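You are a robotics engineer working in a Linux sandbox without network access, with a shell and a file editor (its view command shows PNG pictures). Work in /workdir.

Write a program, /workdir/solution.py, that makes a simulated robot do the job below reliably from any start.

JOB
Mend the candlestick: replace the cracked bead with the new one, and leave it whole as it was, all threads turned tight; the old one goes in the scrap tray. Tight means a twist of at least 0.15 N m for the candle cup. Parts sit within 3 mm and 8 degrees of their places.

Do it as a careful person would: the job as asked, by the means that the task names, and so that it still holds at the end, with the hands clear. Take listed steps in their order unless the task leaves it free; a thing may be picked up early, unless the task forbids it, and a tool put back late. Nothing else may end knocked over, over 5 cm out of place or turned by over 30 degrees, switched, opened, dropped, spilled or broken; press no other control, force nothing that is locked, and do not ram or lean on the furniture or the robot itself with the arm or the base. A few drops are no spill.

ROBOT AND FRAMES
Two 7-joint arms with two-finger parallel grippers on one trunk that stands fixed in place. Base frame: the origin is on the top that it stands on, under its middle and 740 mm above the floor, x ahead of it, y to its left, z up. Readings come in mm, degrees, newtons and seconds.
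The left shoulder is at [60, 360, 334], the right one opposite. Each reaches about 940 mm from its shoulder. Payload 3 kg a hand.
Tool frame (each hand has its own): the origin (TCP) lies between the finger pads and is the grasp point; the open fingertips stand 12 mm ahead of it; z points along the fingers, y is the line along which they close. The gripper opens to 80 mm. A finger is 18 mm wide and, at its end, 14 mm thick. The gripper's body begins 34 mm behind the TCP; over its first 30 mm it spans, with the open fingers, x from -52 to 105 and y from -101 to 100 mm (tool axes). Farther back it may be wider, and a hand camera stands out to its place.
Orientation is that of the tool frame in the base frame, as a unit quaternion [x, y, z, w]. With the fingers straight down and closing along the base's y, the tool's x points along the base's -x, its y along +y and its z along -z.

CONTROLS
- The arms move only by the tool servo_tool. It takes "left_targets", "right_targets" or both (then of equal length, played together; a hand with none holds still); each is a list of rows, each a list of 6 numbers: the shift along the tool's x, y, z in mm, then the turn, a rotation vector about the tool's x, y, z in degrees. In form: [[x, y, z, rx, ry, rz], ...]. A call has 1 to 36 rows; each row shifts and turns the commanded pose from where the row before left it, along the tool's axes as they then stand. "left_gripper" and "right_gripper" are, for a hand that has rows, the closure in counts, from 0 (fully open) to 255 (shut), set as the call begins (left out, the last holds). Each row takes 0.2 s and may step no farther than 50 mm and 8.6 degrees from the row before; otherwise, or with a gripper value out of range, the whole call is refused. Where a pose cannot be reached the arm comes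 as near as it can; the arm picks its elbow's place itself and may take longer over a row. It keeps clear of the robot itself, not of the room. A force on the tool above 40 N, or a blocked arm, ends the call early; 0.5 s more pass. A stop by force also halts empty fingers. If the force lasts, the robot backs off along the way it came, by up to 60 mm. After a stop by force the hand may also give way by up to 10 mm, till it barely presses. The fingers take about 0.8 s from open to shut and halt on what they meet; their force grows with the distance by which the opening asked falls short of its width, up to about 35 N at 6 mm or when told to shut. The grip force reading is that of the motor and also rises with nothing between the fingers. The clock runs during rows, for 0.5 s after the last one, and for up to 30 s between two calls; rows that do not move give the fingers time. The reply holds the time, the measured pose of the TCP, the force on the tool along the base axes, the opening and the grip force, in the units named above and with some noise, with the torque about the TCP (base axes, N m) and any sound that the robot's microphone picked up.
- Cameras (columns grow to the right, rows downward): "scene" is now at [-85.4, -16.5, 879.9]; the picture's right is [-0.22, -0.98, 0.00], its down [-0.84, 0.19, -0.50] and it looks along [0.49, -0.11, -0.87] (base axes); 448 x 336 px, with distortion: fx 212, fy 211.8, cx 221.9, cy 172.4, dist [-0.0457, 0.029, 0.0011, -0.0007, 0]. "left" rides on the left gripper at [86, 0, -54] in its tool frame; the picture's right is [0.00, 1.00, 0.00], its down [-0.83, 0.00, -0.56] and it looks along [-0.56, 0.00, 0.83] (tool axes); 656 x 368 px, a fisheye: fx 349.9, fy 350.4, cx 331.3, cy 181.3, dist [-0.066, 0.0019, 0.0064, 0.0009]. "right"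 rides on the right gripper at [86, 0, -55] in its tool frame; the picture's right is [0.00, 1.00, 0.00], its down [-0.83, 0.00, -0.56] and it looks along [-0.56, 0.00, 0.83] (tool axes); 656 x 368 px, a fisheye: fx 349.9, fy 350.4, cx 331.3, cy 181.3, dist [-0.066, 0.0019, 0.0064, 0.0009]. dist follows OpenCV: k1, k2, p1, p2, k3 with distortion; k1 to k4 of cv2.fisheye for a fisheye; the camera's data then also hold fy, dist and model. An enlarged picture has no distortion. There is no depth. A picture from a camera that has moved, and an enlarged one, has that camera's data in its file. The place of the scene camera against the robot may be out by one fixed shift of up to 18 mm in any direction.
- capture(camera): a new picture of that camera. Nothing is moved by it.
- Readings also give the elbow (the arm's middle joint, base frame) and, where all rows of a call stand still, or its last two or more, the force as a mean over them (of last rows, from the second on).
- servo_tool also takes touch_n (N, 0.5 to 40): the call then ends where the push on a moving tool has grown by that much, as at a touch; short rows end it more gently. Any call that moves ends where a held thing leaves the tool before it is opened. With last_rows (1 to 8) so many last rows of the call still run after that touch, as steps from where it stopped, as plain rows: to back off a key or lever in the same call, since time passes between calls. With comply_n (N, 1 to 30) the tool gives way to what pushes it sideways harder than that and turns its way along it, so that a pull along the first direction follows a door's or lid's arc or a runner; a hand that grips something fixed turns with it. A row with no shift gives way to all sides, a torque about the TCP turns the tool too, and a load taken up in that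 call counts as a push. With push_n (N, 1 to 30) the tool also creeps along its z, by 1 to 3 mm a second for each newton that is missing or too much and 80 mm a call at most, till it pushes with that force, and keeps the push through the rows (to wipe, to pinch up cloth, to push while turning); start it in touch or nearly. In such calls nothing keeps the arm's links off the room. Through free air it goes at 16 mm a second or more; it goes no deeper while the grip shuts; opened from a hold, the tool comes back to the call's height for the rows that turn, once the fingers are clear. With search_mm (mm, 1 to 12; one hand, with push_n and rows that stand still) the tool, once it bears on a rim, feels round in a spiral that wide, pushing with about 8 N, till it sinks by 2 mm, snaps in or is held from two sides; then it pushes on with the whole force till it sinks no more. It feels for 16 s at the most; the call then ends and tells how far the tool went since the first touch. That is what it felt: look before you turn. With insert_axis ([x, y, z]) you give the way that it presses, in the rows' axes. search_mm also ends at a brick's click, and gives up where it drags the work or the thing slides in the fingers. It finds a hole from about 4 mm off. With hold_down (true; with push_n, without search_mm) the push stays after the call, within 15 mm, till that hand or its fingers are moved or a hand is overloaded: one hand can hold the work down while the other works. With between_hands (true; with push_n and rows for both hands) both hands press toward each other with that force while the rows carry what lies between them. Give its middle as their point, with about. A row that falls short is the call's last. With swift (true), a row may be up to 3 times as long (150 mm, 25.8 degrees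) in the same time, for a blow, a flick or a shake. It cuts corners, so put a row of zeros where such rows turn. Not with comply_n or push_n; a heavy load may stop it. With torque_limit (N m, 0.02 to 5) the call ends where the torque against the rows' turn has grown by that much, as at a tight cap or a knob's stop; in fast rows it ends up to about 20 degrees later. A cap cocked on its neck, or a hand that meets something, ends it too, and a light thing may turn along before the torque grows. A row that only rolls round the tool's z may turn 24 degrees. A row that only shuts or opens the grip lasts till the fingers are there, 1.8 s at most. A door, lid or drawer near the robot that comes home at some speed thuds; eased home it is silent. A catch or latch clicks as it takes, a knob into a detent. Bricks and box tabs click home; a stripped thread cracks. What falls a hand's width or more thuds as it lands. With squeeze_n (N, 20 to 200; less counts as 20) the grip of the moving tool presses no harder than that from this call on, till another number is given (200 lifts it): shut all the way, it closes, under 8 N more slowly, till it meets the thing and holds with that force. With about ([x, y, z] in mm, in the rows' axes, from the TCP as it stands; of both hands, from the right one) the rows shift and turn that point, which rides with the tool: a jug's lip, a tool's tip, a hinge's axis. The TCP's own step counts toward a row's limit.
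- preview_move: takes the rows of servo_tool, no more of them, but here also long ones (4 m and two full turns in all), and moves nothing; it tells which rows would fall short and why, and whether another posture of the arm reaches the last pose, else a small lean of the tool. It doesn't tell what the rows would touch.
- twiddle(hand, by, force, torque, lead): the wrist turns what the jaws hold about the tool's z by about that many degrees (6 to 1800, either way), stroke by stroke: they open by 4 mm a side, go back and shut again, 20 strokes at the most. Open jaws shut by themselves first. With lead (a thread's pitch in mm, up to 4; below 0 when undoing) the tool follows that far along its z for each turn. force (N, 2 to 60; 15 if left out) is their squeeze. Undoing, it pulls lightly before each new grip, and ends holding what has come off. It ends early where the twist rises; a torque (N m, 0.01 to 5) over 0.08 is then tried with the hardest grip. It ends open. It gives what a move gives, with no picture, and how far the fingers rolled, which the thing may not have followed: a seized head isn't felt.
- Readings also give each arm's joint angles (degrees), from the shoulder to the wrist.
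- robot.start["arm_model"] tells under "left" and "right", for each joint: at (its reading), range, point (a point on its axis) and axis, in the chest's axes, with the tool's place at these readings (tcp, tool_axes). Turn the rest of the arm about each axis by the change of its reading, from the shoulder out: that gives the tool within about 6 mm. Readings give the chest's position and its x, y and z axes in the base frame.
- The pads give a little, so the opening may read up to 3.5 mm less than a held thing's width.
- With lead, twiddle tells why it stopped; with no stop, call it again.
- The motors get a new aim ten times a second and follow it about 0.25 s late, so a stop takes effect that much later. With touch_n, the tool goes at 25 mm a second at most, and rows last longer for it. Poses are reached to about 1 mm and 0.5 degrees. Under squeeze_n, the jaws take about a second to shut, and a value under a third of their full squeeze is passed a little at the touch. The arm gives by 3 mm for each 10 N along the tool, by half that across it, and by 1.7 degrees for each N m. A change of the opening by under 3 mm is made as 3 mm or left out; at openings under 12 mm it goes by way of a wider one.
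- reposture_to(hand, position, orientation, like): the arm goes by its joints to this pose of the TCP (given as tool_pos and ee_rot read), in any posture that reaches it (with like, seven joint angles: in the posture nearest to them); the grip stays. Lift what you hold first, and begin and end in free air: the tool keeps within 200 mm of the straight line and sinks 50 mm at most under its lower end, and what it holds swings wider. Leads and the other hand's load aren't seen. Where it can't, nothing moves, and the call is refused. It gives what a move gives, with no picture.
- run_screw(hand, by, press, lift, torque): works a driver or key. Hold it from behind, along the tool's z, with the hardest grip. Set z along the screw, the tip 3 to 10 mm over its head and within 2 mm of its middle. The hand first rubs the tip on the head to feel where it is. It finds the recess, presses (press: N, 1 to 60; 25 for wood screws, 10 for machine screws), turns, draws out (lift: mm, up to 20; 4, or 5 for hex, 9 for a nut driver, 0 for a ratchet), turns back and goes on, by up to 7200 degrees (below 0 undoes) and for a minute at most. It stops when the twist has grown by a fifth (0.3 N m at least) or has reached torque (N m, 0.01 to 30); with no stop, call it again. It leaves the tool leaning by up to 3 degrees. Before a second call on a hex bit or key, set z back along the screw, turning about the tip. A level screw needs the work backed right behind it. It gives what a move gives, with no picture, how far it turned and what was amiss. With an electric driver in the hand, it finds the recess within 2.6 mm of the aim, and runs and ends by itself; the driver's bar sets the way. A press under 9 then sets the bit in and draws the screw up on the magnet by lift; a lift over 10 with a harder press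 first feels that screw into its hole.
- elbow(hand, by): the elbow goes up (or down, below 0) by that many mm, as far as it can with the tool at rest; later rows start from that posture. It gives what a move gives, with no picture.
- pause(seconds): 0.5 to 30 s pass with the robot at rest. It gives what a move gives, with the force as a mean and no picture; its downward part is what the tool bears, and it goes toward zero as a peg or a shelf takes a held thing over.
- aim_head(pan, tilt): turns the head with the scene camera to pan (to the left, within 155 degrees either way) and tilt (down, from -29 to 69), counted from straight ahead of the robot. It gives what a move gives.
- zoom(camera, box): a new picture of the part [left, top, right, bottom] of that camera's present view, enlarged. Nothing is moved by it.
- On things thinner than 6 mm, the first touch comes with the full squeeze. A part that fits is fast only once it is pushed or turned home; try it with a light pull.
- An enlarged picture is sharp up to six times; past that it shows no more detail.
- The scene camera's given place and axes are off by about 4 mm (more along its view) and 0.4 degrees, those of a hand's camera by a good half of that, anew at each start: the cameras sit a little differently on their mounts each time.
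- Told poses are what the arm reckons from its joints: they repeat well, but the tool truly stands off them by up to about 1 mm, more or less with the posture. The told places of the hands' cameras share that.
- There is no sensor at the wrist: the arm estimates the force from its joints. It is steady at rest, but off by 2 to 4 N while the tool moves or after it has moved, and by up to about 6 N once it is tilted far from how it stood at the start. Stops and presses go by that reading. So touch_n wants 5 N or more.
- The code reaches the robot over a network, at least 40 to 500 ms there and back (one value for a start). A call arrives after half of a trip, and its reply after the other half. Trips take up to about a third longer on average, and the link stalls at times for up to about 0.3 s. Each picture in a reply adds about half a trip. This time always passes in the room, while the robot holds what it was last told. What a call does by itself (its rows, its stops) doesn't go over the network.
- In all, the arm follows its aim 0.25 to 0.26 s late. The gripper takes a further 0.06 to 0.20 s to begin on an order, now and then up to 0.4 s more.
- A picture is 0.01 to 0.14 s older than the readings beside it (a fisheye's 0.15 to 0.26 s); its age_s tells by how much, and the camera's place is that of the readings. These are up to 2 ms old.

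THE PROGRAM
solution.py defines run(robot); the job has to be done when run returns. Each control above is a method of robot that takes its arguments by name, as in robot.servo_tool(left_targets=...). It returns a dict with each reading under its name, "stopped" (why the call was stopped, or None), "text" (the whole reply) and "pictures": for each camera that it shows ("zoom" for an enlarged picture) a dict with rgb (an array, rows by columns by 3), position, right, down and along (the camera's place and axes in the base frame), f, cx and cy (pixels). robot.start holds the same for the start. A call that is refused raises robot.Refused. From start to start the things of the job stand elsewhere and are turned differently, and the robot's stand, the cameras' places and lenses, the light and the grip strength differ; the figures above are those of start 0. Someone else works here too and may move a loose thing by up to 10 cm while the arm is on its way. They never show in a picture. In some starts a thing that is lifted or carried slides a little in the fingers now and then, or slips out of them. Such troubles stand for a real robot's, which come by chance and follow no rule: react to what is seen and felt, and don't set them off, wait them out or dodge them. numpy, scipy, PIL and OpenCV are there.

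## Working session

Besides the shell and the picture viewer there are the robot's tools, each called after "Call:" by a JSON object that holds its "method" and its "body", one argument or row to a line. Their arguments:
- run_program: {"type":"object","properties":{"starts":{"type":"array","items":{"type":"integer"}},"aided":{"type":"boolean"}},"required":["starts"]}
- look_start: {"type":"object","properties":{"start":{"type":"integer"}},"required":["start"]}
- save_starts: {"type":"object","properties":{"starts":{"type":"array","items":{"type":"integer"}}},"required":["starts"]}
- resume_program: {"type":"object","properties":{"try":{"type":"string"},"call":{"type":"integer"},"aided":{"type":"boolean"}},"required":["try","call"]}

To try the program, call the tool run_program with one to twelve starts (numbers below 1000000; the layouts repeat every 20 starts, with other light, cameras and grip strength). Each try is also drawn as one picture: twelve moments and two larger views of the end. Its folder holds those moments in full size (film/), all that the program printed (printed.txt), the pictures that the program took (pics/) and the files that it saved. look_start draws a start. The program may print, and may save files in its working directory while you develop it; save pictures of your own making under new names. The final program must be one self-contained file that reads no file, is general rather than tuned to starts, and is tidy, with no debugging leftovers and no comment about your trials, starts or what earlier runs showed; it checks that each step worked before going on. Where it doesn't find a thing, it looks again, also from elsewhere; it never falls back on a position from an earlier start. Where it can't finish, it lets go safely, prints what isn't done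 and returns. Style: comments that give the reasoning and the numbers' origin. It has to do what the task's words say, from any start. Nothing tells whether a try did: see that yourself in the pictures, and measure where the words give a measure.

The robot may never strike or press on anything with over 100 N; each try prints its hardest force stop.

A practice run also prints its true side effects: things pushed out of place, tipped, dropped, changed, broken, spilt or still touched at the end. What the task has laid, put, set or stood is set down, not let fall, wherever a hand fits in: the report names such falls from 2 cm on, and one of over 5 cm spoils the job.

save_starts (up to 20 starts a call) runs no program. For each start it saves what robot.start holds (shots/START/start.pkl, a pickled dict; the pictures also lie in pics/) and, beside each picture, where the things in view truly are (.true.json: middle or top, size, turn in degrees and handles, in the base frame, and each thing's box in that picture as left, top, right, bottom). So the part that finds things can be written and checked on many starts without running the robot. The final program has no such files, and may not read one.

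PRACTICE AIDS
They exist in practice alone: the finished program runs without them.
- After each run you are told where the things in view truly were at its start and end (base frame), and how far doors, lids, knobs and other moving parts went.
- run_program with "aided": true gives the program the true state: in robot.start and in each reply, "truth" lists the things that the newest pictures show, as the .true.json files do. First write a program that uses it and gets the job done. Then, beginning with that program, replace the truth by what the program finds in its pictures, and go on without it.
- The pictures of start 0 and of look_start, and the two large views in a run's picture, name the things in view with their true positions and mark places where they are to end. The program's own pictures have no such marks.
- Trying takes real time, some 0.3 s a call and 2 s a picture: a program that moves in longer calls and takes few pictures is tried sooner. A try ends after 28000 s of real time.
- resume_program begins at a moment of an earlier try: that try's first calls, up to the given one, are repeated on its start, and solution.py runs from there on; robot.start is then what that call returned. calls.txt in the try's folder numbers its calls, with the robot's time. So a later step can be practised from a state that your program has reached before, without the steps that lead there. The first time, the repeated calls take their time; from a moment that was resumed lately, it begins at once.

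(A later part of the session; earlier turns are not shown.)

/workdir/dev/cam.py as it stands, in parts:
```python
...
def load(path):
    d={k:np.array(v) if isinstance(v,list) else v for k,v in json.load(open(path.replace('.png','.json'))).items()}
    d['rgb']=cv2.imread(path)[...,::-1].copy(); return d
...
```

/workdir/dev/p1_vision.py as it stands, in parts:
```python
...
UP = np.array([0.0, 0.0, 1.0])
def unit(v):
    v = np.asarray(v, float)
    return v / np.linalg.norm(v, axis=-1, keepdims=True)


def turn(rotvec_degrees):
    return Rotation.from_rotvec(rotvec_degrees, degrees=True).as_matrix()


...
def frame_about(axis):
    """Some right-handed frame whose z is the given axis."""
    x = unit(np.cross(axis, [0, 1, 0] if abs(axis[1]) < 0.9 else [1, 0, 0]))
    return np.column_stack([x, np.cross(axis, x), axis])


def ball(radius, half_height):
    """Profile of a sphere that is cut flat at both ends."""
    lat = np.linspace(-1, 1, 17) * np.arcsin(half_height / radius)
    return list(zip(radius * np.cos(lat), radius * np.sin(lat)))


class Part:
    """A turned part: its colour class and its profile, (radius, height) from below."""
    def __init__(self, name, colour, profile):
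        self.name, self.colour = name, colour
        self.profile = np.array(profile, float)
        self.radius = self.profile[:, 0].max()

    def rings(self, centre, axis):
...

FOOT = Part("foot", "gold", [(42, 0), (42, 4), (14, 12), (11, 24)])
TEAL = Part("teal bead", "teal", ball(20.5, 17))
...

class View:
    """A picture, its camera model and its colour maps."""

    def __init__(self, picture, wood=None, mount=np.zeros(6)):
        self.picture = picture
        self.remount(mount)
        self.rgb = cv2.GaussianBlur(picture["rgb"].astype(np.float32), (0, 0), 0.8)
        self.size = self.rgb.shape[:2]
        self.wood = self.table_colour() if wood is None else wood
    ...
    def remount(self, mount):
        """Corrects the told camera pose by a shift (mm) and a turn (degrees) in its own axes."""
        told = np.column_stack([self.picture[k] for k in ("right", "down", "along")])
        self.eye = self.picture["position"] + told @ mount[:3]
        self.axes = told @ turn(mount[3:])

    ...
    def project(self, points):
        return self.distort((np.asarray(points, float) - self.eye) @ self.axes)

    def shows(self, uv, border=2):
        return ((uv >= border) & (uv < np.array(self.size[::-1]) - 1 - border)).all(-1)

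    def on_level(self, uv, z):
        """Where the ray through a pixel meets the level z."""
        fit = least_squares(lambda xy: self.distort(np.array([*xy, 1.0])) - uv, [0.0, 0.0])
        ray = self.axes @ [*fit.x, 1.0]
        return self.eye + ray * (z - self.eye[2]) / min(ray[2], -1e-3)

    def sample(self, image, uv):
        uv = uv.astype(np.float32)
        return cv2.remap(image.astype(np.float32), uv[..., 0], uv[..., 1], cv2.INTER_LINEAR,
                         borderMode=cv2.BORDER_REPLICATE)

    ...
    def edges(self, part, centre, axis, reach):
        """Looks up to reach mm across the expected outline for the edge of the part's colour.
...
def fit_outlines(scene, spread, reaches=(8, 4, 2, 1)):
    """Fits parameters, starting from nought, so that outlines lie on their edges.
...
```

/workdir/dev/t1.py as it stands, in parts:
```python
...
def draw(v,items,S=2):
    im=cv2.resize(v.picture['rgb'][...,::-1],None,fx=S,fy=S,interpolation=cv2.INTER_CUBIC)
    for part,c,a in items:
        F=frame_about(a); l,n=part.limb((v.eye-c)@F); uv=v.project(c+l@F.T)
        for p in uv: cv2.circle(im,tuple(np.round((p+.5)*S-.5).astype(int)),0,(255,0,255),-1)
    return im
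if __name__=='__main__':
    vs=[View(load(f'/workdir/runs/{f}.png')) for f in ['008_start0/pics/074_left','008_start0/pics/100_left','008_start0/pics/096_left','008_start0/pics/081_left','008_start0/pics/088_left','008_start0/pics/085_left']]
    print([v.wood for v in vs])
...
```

View /workdir/pics/m.png

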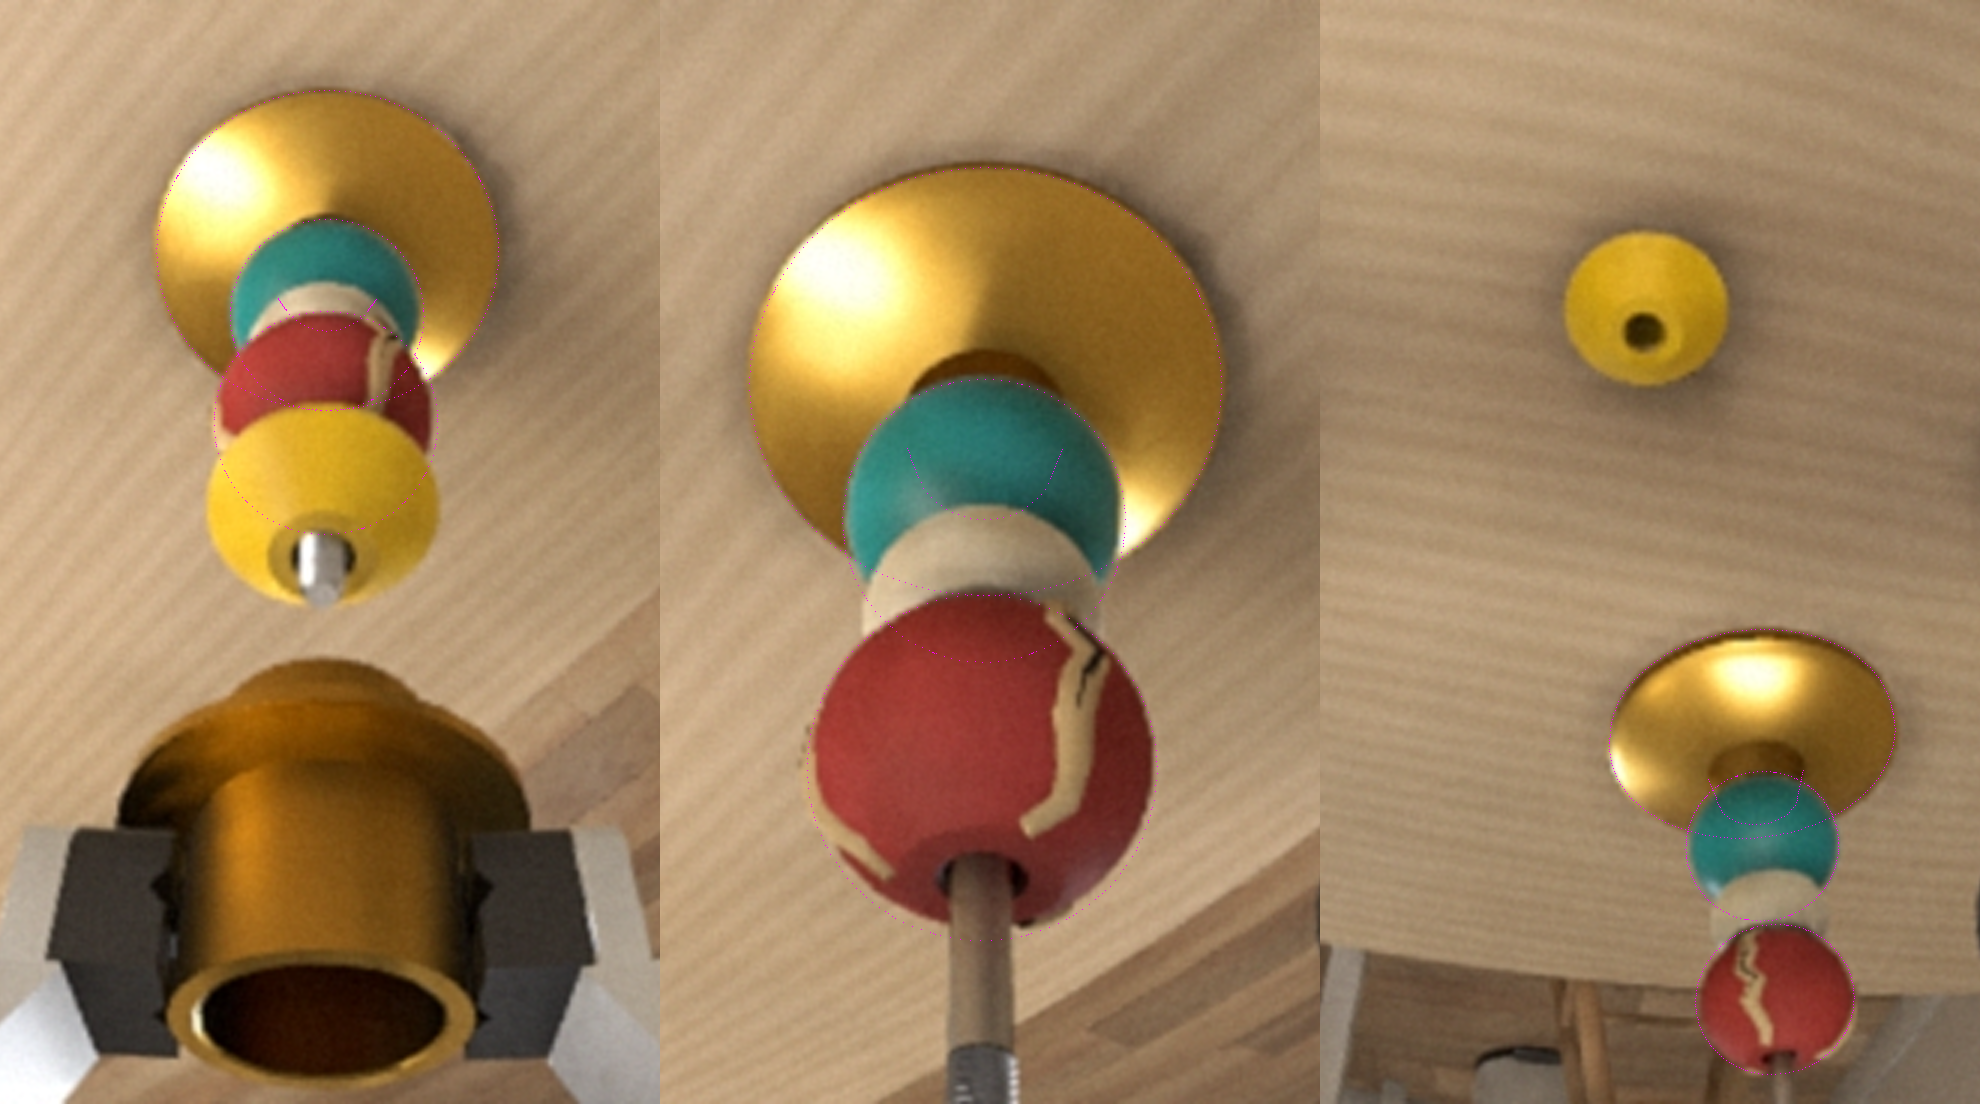

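```bash
cd /workdir && cat > dev/t2.py <<'EOF'
from t1 import *
import p1_vision as pv
L=lambda f:View(load(f'/workdir/runs/{f}.png'))
def ell(a,b,h):
    lat=np.linspace(-1,1,17)*np.arcsin(h/b); return list(zip(a*np.cos(lat),b*np.sin(lat)))
A=[L(f) for f in ['008_start0/pics/074_left','008_start0/pics/100_left','008_start0/pics/096_left','008_start0/pics/081_left','008_start0/pics/088_left','008_start0/pics/085_left','008_start0/pics/089_zoom']]
B=[L(f) for f in ['004_start0/pics/004_left','004_start0/pics/005_zoom','004_start0/pics/010_left','008_start0/pics/003_left']]
for v in B[:2]+A[-1:]: v.__init__(v.picture,A[0].wood*.9)
c0=np.array([407,-84,0.])
# px: mount6, cA2, cB2, shape params
names='footR footH tealA tealB tealZ redA redB redZ yelR yelr yelZ cupR cupT cupC cupZ fl1 fl2 fl3 yelb'.split()
p0=np.array([42,4,20,20,41,18.4,18.4,90,17.3,8,118,21,13.5,12,149,-7,-5,-3,1])
def parts(p):
    return [(Part('f','gold',[(p[0],0),(p[0],p[1]),(14,12),(11,24)]),0),(Part('t','teal',ell(p[2],p[3],17)),p[4]),(Part('r','red',ell(p[5],p[6],16)),p[7]),
     (Part('y','gold',[(p[9],-12),(p[8],-p[18]),(p[8],p[18]),(p[9],12)]),p[10]),(Part('c','gold',[(p[13],-19),(p[13],p[15]),(p[11],p[16]),(p[11],p[17]),(p[12],p[17]),(p[12],19)]),p[14])]
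sets=[(A[0],0,4),(A[1],0,3),(A[2],0,3),(A[3],0,4),(A[4],0,3),(A[5],0,4),(A[6],0,3)]+[(v,1,5) for v in B]
def scene(x):
    P=parts(p0+x[10:]); o=[]
    for v,k,n in sets:
        v.remount(x[:6]); c=c0+[x[6+2*k],x[7+2*k],0]
        o+=[(v,q,c+z*UP,UP) for q,z in P[:n]]
    return o
x=np.zeros(10+len(p0)); x[:6]=[1.5,0,2,-.4,.2,-.1]; sp=np.array([3,3,3,.3,.3,.3,2,2,2,2]+[1.]*len(p0)); sp[10]=.05; sp[14]=sp[17]=sp[20]=sp[24]=.3
for reach in (3,2,1.5,1,1,1):
    M=[]
    for v,q,c,a in scene(x):
        l,uv,n,s=v.edges(q,c,a,reach); M.append((l,uv,n))
    P0=[q for _,q,_,_ in scene(x)]
    # keep each matched point at its place along the profile
    W=[]
    for q,(l,uv,n) in zip(P0,M):
        r=np.hypot(l[:,0],l[:,1]); a=q.profile[:-1]; d=np.diff(q.profile,axis=0); rz=np.stack([r,l[:,2]],1)
        t=np.clip(((rz[:,None]-a)*d).sum(2)/(d*d).sum(1),0,1); i=np.linalg.norm(a+t[...,None]*d-rz[:,None],axis=2).argmin(1) if len(l) else np.zeros(0,int)
        W.append((i,t[np.arange(len(l)),i],l[:,:2]/r[:,None]))
    def res(x):
        o=[]
        for (v,q,c,a),(l,uv,n),(i,t,e) in zip(scene(x),M,W):
            rz=q.profile[i]*(1-t[:,None])+q.profile[i+1]*t[:,None]
            o.append(((v.project(c+np.column_stack([e*rz[:,:1],rz[:,1]])@frame_about(a).T)-uv)*n).sum(1))
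        return o
    def cost(x):
        m=np.concatenate(res(x)); w=.6*reach
        return np.append(np.sign(m)*w*np.sqrt(np.log1p((m/w)**2)),2*x/sp)
    x=least_squares(cost,x,max_nfev=10).x
print(x[:10].round(2)); print(dict(zip(names,(p0+x[10:]).round(2).tolist())))
print([f'{q.name}{np.median(np.abs(r)):.2f}' for (v,q,c,a),r in zip(scene(x),res(x)) if len(r)])
S=scene(x); v=B[1]; im=draw(v,[(q,c,a) for w,q,c,a in S if w is v],2)[:1050,400:950]
v=B[2]; im2=draw(v,[(q,c,a) for w,q,c,a in S if w is v],3)[54:,700:1280]
cv2.imwrite('/workdir/pics/m.png',np.hstack([im,im2]))
EOF
cd dev; python3 t2.py
```

```text
[ 0.76  1.66  4.03 -0.16  0.21 -0.23 -0.27 -0.13  0.02 -0.27]
{'footR': 41.99, 'footH': 3.78, 'tealA': 19.68, 'tealB': 19.15, 'tealZ': 40.74, 'redA': 18.2, 'redB': 17.86, 'redZ': 89.76, 'yelR': 16.78, 'yelr': 7.37, 'yelZ': 118.02, 'cupR': 20.79, 'cupT': 13.04, 'cupC': 11.43, 'cupZ': 149.43, 'fl1': -7.44, 'fl2': -4.16, 'fl3': -2.18, 'yelb': 0.84}
['f0.05', 't0.15', 'r0.45', 'y0.45', 'f0.20', 't0.47', 'r0.50', 'f0.15', 't0.08', 'r0.09', 'f0.17', 't0.09', 'r0.17', 'y0.48', 'f0.07', 't0.50', 'r0.12', 'f0.08', 't0.50', 'r0.10', 'y0.41', 'f0.54', 't0.36', 'r0.68', 'f0.09', 't0.33', 'r0.61', 'y0.62', 'c0.62', 'f0.91', 't0.40', 'r0.62', 'y0.55', 'c0.35', 'f0.14', 't0.13', 'r0.30', 'y0.25', 'c1.07', 'f0.07', 't0.30', 'r0.14', 'y0.44', 'c0.46']
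```

View /workdir/pics/m.png

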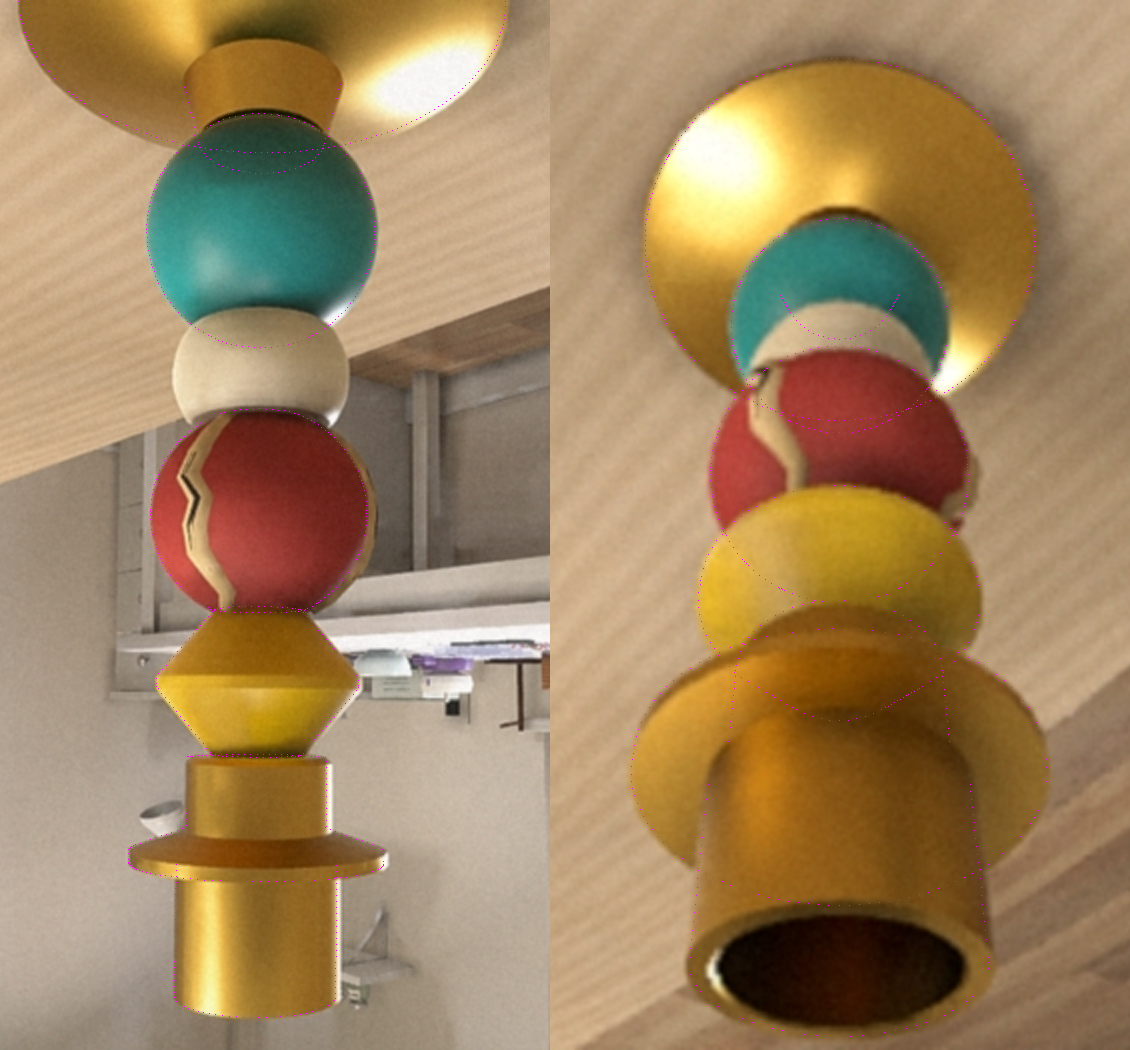

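```bash
cd /workdir
cat > dev/t3.py <<'EOF'
from t1 import *
x,y=np.meshgrid(np.arange(650,-100,-4.),np.arange(600,-700,-4.),indexing='ij')
ims=[]
for s in range(20):
    v=View(load(f'/workdir/shots/{s}/pics/000_scene.png'))
    im=v.sample(v.picture['rgb'],v.project(np.stack([x,y,0*x],-1)))[...,::-1].astype(np.uint8).copy()
    for gx in (0,200,400,500,600): im[(650-gx)//4,::4]=(255,0,255)
    for gy in (-400,0,400): im[::4,(600-gy)//4]=(255,0,255)
    cv2.putText(im,str(s),(3,14),0,.5,(255,255,255)); ims.append(im)
cv2.imwrite('/workdir/pics/m.png',np.vstack([np.hstack(ims[i:i+5]) for i in range(0,20,5)]))
EOF
cd dev; python3 t3.py
```

```text
(no output)
```

View /workdir/pics/m.png

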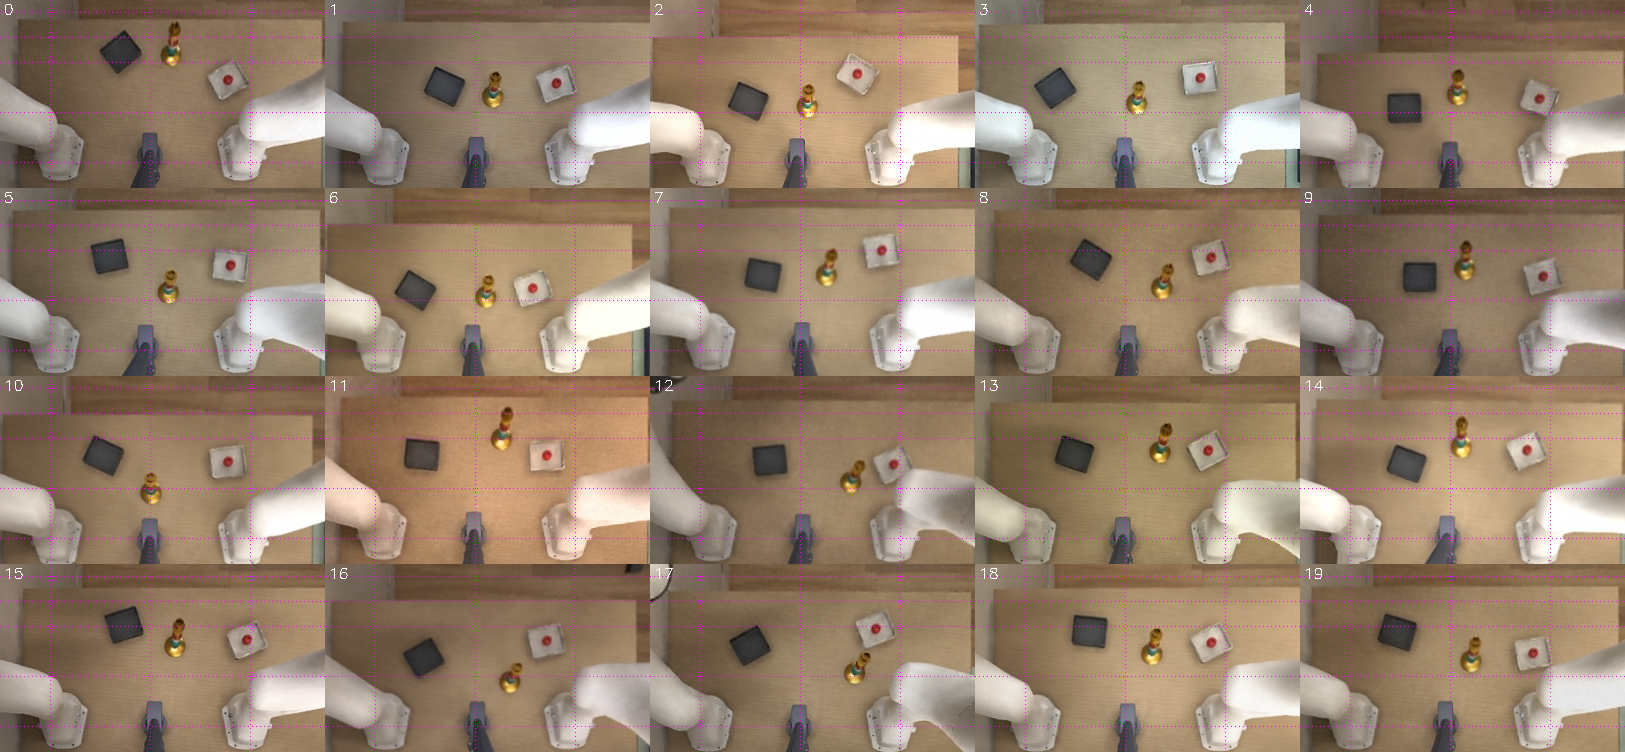

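```bash
cd /workdir && python3 - <<'EOF'
s=open('dev/p1_vision.py').read()
a=s.index('FOOT = Part'); b=s.index('class View')
s=s[:a]+'''# Profiles in mm as the outlines measure in the hand camera. Heights count from the middle
# of a part, those of the foot from the table.
FOOT = Part("foot", "gold", [(42, 0), (42, 3.8), (14, 12), (11, 24)])
TEAL = Part("teal bead", "teal", ball(19.7, 17))
RED = Part("red bead", "red", ball(18.4, 16))
YELLOW = Part("yellow bead", "gold", [(7.5, -12), (16.9, -0.9), (16.9, 0.9), (7.5, 12)])
CUP = Part("cup", "gold", [(11.6, -19), (11.6, -7), (20.9, -4), (20.9, -2), (13.2, -2), (13.2, 19)])


'''+s[b:]
s=s.replace('''        self.radius = self.profile[:, 0].max()
''','''        self.radius, self.half = self.profile.max(axis=0)
''')
open('dev/p1_vision.py','w').write(s)
EOF
cat > dev/p2_find.py <<'EOF'


def blobs(view, mask, z, least, most):
    """Patches of mask on the table whose size, at height z, is that of a disc of a radius
    between least and most. Returns (place, patch) for each, the largest first."""
    count, labels, stats, middles = cv2.connectedComponentsWithStats(mask.astype(np.uint8))
    found = []
    for i in sorted(range(1, count), key=lambda i: -stats[i, cv2.CC_STAT_AREA])[:12]:
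        place = view.on_level(middles[i], z)
        radius = np.sqrt(stats[i, cv2.CC_STAT_AREA] / np.pi) * np.linalg.norm(place - view.eye) / view.picture["f"]
        if least < radius < most and -50 < place[0] < 620 and -560 < place[1] < 480:
            found.append((place, labels == i))
    return found


def level_map(view, z, step, box=(60, 640, -560, 480)):
    """The picture redrawn as a map of the level z: the points, their pixels, which are in view."""
    x, y = np.meshgrid(np.arange(box[0], box[1], step), np.arange(box[2], box[3], step), indexing="ij")
    points = np.stack([x, y, 0 * x + z], -1).astype(float)
    uv = view.project(points)
    return points, uv, view.shows(uv)


def table_edge(view):
    """The x of the table's front edge, where the pale top gives way to the darker floor."""
    points, uv, _ = level_map(view, 0, 4, (340, 680, -300, 300))
    profile = np.median(view.sample(view.rgb[..., 2], uv), axis=1)
    return points[np.argmax(profile[:-4] - profile[4:]) + 2, 0, 0]


def find_tray(view, dark, hidden=None):
    """The dark (scrap) or white (spares) tray, as (middle, yaw), or None.

    Both are greyer than the wood. A rectangle of their size, with a band of table around
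    it, is slid and turned over a map of the level of their rims.
    """
    step = 4
    points, uv, seen = level_map(view, TRAY[2], step)
    light = view.rgb.sum(-1) / view.wood.sum()
    grey = (view.warm + view.golden < -0.13) & (view.warm > -0.4)
    vote = 2 * view.sample(grey & (light < 0.72 if dark else light > 0.72), uv) - 1
    if hidden is not None:
        seen &= view.sample(hidden, uv) < 0.5
    vote *= seen
    x, y = np.meshgrid(*[np.arange(-108, 109, step)] * 2, indexing="ij")
    best = (0.0, None)
    for yaw in range(0, 180, 6):
        c, s = np.cos(np.radians(yaw)), np.sin(np.radians(yaw))
        out = np.maximum(np.abs(c * x + s * y) - TRAY[0] / 2, np.abs(c * y - s * x) - TRAY[1] / 2)
        inside, band = out < 0, (out >= 0) & (out < 20)
        kernel = (inside / inside.sum() - band / band.sum()).astype(np.float32) / 2
        score = cv2.filter2D(vote, -1, kernel, borderType=cv2.BORDER_CONSTANT)
        at = np.unravel_index(score.argmax(), score.shape)
        if score[at] > best[0]:
            best = (score[at], (points[at] * [1, 1, 0], yaw))
    return best[1] if best[0] > 0.5 else None


def find_bore(view, part, centre):
    """The way that a bead's bore faces: where a dark disc lies in a lighter ring on the bead.

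    Returns the axis, on the camera's side, and the contrast (log of the ratio of light).
    """
    u, v = np.meshgrid(*[np.arange(-80, 81, 1.5)] * 2)
    swing = np.stack([u, v, 0 * u], -1)[np.hypot(u, v) <= 80]
    frames = frame_about(unit(view.eye - centre)) @ turn(swing)
    phi = np.radians(np.arange(0, 360, 30))
    rings = np.vstack([np.stack([r * np.cos(phi), r * np.sin(phi), 0 * phi + part.half], 1)
                       for r in (1.5, 3.2, 5.2, 6.5)])
    uv = view.project(centre + np.einsum("nij,kj->nki", frames, rings))
    light = np.log(view.sample(view.rgb[..., 0], uv) + 10)
    own = view.sample(view.masks[part.colour], uv[:, 24:]).mean(1)
    contrast = (light[:, 24:].mean(1) - light[:, :24].mean(1)) * own * view.shows(uv).all(1)
    return frames[contrast.argmax(), :, 2], contrast.max()
EOF
cat > dev/t4.py <<'EOF'
import sys; sys.path.insert(0,'/workdir/dev')
exec(open('/workdir/dev/p1_vision.py').read()); TRAY=(130,110,22); exec(open('/workdir/dev/p2_find.py').read())
from cam import load; import json,time
for s in range(20):
    v=View(load(f'/workdir/shots/{s}/pics/000_scene.png')); T={t['name']:t for t in json.load(open(f'/workdir/shots/{s}/pics/000_scene.true.json'))['things']}
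    t=blobs(v,v.masks['teal'],41,5,25); r=blobs(v,v.masks['red'],20,10,26)
    d=find_tray(v,True); w=find_tray(v,False)
    print(s,table_edge(v),'teal',[(p-T['candlestick foot']['centre'])[:2].round().tolist() for p,_ in t],'red',[(p-T['new bead']['centre'])[:2].round().tolist() for p,_ in r],'scrap',d and (d[0][:2].tolist(),d[1]),T.get('scrap tray',{}).get('centre'),T.get('scrap tray',{}).get('yaw'),'white',w and ((w[0]-T['new bead']['centre'])[:2].tolist(),w[1]-T['new bead']['yaw']))
m=np.array([0.76,1.66,4.03,-0.16,0.21,-0.23])
for f,part,c in [('009_start0/pics/121_left',RED,[300,-305,20]),('009_start0/pics/123_left',RED,[300,-305,20]),('009_start0/pics/131_left',RED,[407,-83.5,161]),('009_start0/pics/128_left',RED,[406,-83,177]),('009_start0/pics/134_left',RED,[406,-84,100]),('008_start0/pics/096_left',YELLOW,[276,-135,12]),('008_start0/pics/100_left',YELLOW,[276,-135,12]),('008_start0/pics/088_left',YELLOW,[407,-84,164]),('008_start0/pics/074_left',CUP,[407,-84,183]),('008_start0/pics/081_left',CUP,[297,-25,19]),('008_start0/pics/003_left',CUP,[407,-84,149])]:
    v=View(load(f'/workdir/runs/{f}.png'),mount=m); c=np.array(c,float); t0=time.time()
    x,sh=fit_outlines(lambda x:[(v,part,c+x[:3],unit([x[3],x[4],1]))],np.array([5,5,5,.1,.1]))
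    a,k=find_bore(v,part,c+x[:3]) if part is not CUP else (UP,0)
    print(f[-8:],part.name,x[:3].round(2),np.degrees(x[3:]).round(1),np.round(sh,2),'bore',np.degrees(a[:2]).round(1),round(k,2),round(time.time()-t0,2), find_tray(v,False))
EOF
cd dev; python3 t4.py
```

```text
0 576.0 teal [[12.0, 3.0]] red [[22.0, 2.0]] scrap ([432.0, 116.0], 126) [413.0, 116.0, 11.0] 129.0 white ([20.0, 5.0], 1.0)
1 564.0 teal [[-3.0, -2.0]] red [[7.0, -8.0]] scrap ([296.0, 120.0], 66) [290.0, 125.0, 11.0] 65.0 white ([7.0, -7.0], -1.0)
2 504.0 teal [[-10.0, 12.0]] red [[4.0, 12.0]] scrap ([236.0, 204.0], 66) [239.0, 191.0, 11.0] 66.0 white ([3.0, 14.0], -4.0)
3 560.0 teal [[-7.0, 7.0]] red [[7.0, 4.0]] scrap ([292.0, 276.0], 120) None None white ([5.0, 9.0], -1.0)
4 440.0 teal [] red [[-7.0, -1.0]] scrap ([212.0, 180.0], 90) None None white ([-8.0, 4.0], -2.0)
5 564.0 teal [] red [[11.0, 14.0]] scrap ([368.0, 160.0], 102) None None white ([6.0, 15.0], 2.0)
6 508.0 teal [] red [[6.0, 11.0]] scrap ([232.0, 232.0], 60) None None white ([3.0, 11.0], 0.0)
7 572.0 teal [] red [[17.0, -9.0]] scrap ([292.0, 148.0], 78) [278.0, 153.0, 11.0] 79.0 white ([14.0, -7.0], 2.0)
8 568.0 teal [] red [[11.0, -19.0]] scrap ([356.0, 136.0], 60) [348.0, 145.0, 11.0] 58.0 white ([8.0, -15.0], 3.0)
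9 544.0 teal [[-18.0, 1.0]] red [[-7.0, -3.0]] scrap ([284.0, 120.0], 90) None None white ([-8.0, 1.0], 3.0)
10 496.0 teal [] red [[-9.0, -3.0]] scrap ([324.0, 184.0], 66) [333.0, 180.0, 11.0] 65.0 white ([-13.0, 0.0], -2.0)
11 568.0 teal [] red [[12.0, 4.0]] scrap ([324.0, 208.0], 84) [317.0, 203.0, 11.0] 85.0 white ([8.0, 7.0], -3.0)
12 552.0 teal [] red [[2.0, -10.0]] scrap ([304.0, 120.0], 96) None None white ([0.0, -5.0], 0.0)
13 544.0 teal [[-17.0, 12.0]] red [[-7.0, 7.0]] scrap ([328.0, 200.0], 72) [339.0, 192.0, 11.0] 72.0 white ([-11.0, 11.0], 2.0)
14 552.0 teal [] red [[-6.0, 2.0]] scrap ([292.0, 172.0], 72) [293.0, 166.0, 11.0] 71.0 white ([-6.0, 7.0], 0.0)
15 556.0 teal [[-5.0, -14.0]] red [[6.0, -17.0]] scrap ([396.0, 104.0], 108) [395.0, 120.0, 11.0] 108.0 white ([3.0, -16.0], 2.0)
16 504.0 teal [] red [[6.0, -6.0]] scrap ([268.0, 200.0], 120) None None white ([3.0, -2.0], -1.0)
17 544.0 teal [[-16.0, 13.0]] red [[-10.0, 4.0]] scrap ([316.0, 196.0], 120) None None white ([-11.0, 8.0], -4.0)
18 556.0 teal [[-10.0, -7.0]] red [[2.0, -12.0]] scrap ([372.0, 140.0], 84) [374.0, 147.0, 11.0] 84.0 white ([3.0, -12.0], -2.0)
19 560.0 teal [] red [[8.0, 17.0]] scrap ([368.0, 208.0], 72) [363.0, 187.0, 11.0] 73.0 white ([6.0, 17.0], 2.0)
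121_left red bead [0.28 0.08 0.17] [-0.1  0.1] [1.] bore [-0.1 -0.2] 0.96 0.16 (array([ 300., -304.,    0.]), 120)
123_left red bead [-0.34  0.86  0.1 ] [-0.7 -2.6] [0.56] bore [-0.7  2.8] 0.82 0.13 None
131_left red bead [-1.3   0.49  0.47] [-2.9  2. ] [0.78] bore [-0.1  0.7] 0.88 0.14 (array([ 300., -300.,    0.]), 120)
128_left red bead [-1.03  0.23  0.24] [-3.1  1.9] [0.79] bore [-0.2  1.1] 0.87 0.15 (array([ 300., -300.,    0.]), 120)
134_left red bead [-1.07  0.28  0.9 ] [-3.3  1.9] [0.82] bore [-0.   0.7] 0.86 0.15 (array([ 304., -296.,    0.]), 114)
096_left yellow bead [ 0.23  0.45 -0.87] [ 0.5 -0.1] [1.] bore [ 0.1 -2.9] 0.92 0.1 (array([ 300., -304.,    0.]), 120)
100_left yellow bead [-0.43  0.13 -0.95] [ 0.4 -0.5] [0.99] bore [0.9 0.2] 1.02 0.12 None
088_left yellow bead [ 0.17 -0.94 -1.18] [0.6 0.1] [0.76] bore [ 0.6 -0.7] 0.82 0.15 (array([ 300., -300.,    0.]), 120)
074_left cup [ 0.36 -0.65 -0.02] [-0.6  1. ] [0.64] bore [0. 0.] 0 0.06 (array([ 300., -300.,    0.]), 120)
081_left cup [ 0.13  0.53 -0.57] [-0.6 -0.5] [0.95] bore [0. 0.] 0 0.04 (array([444., 412.,   0.]), 84)
003_left cup [ 0.12 -0.4   0.02] [ 0.1 -0.4] [0.8] bore [0. 0.] 0 0.04 (array([ 300., -300.,    0.]), 120)
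```

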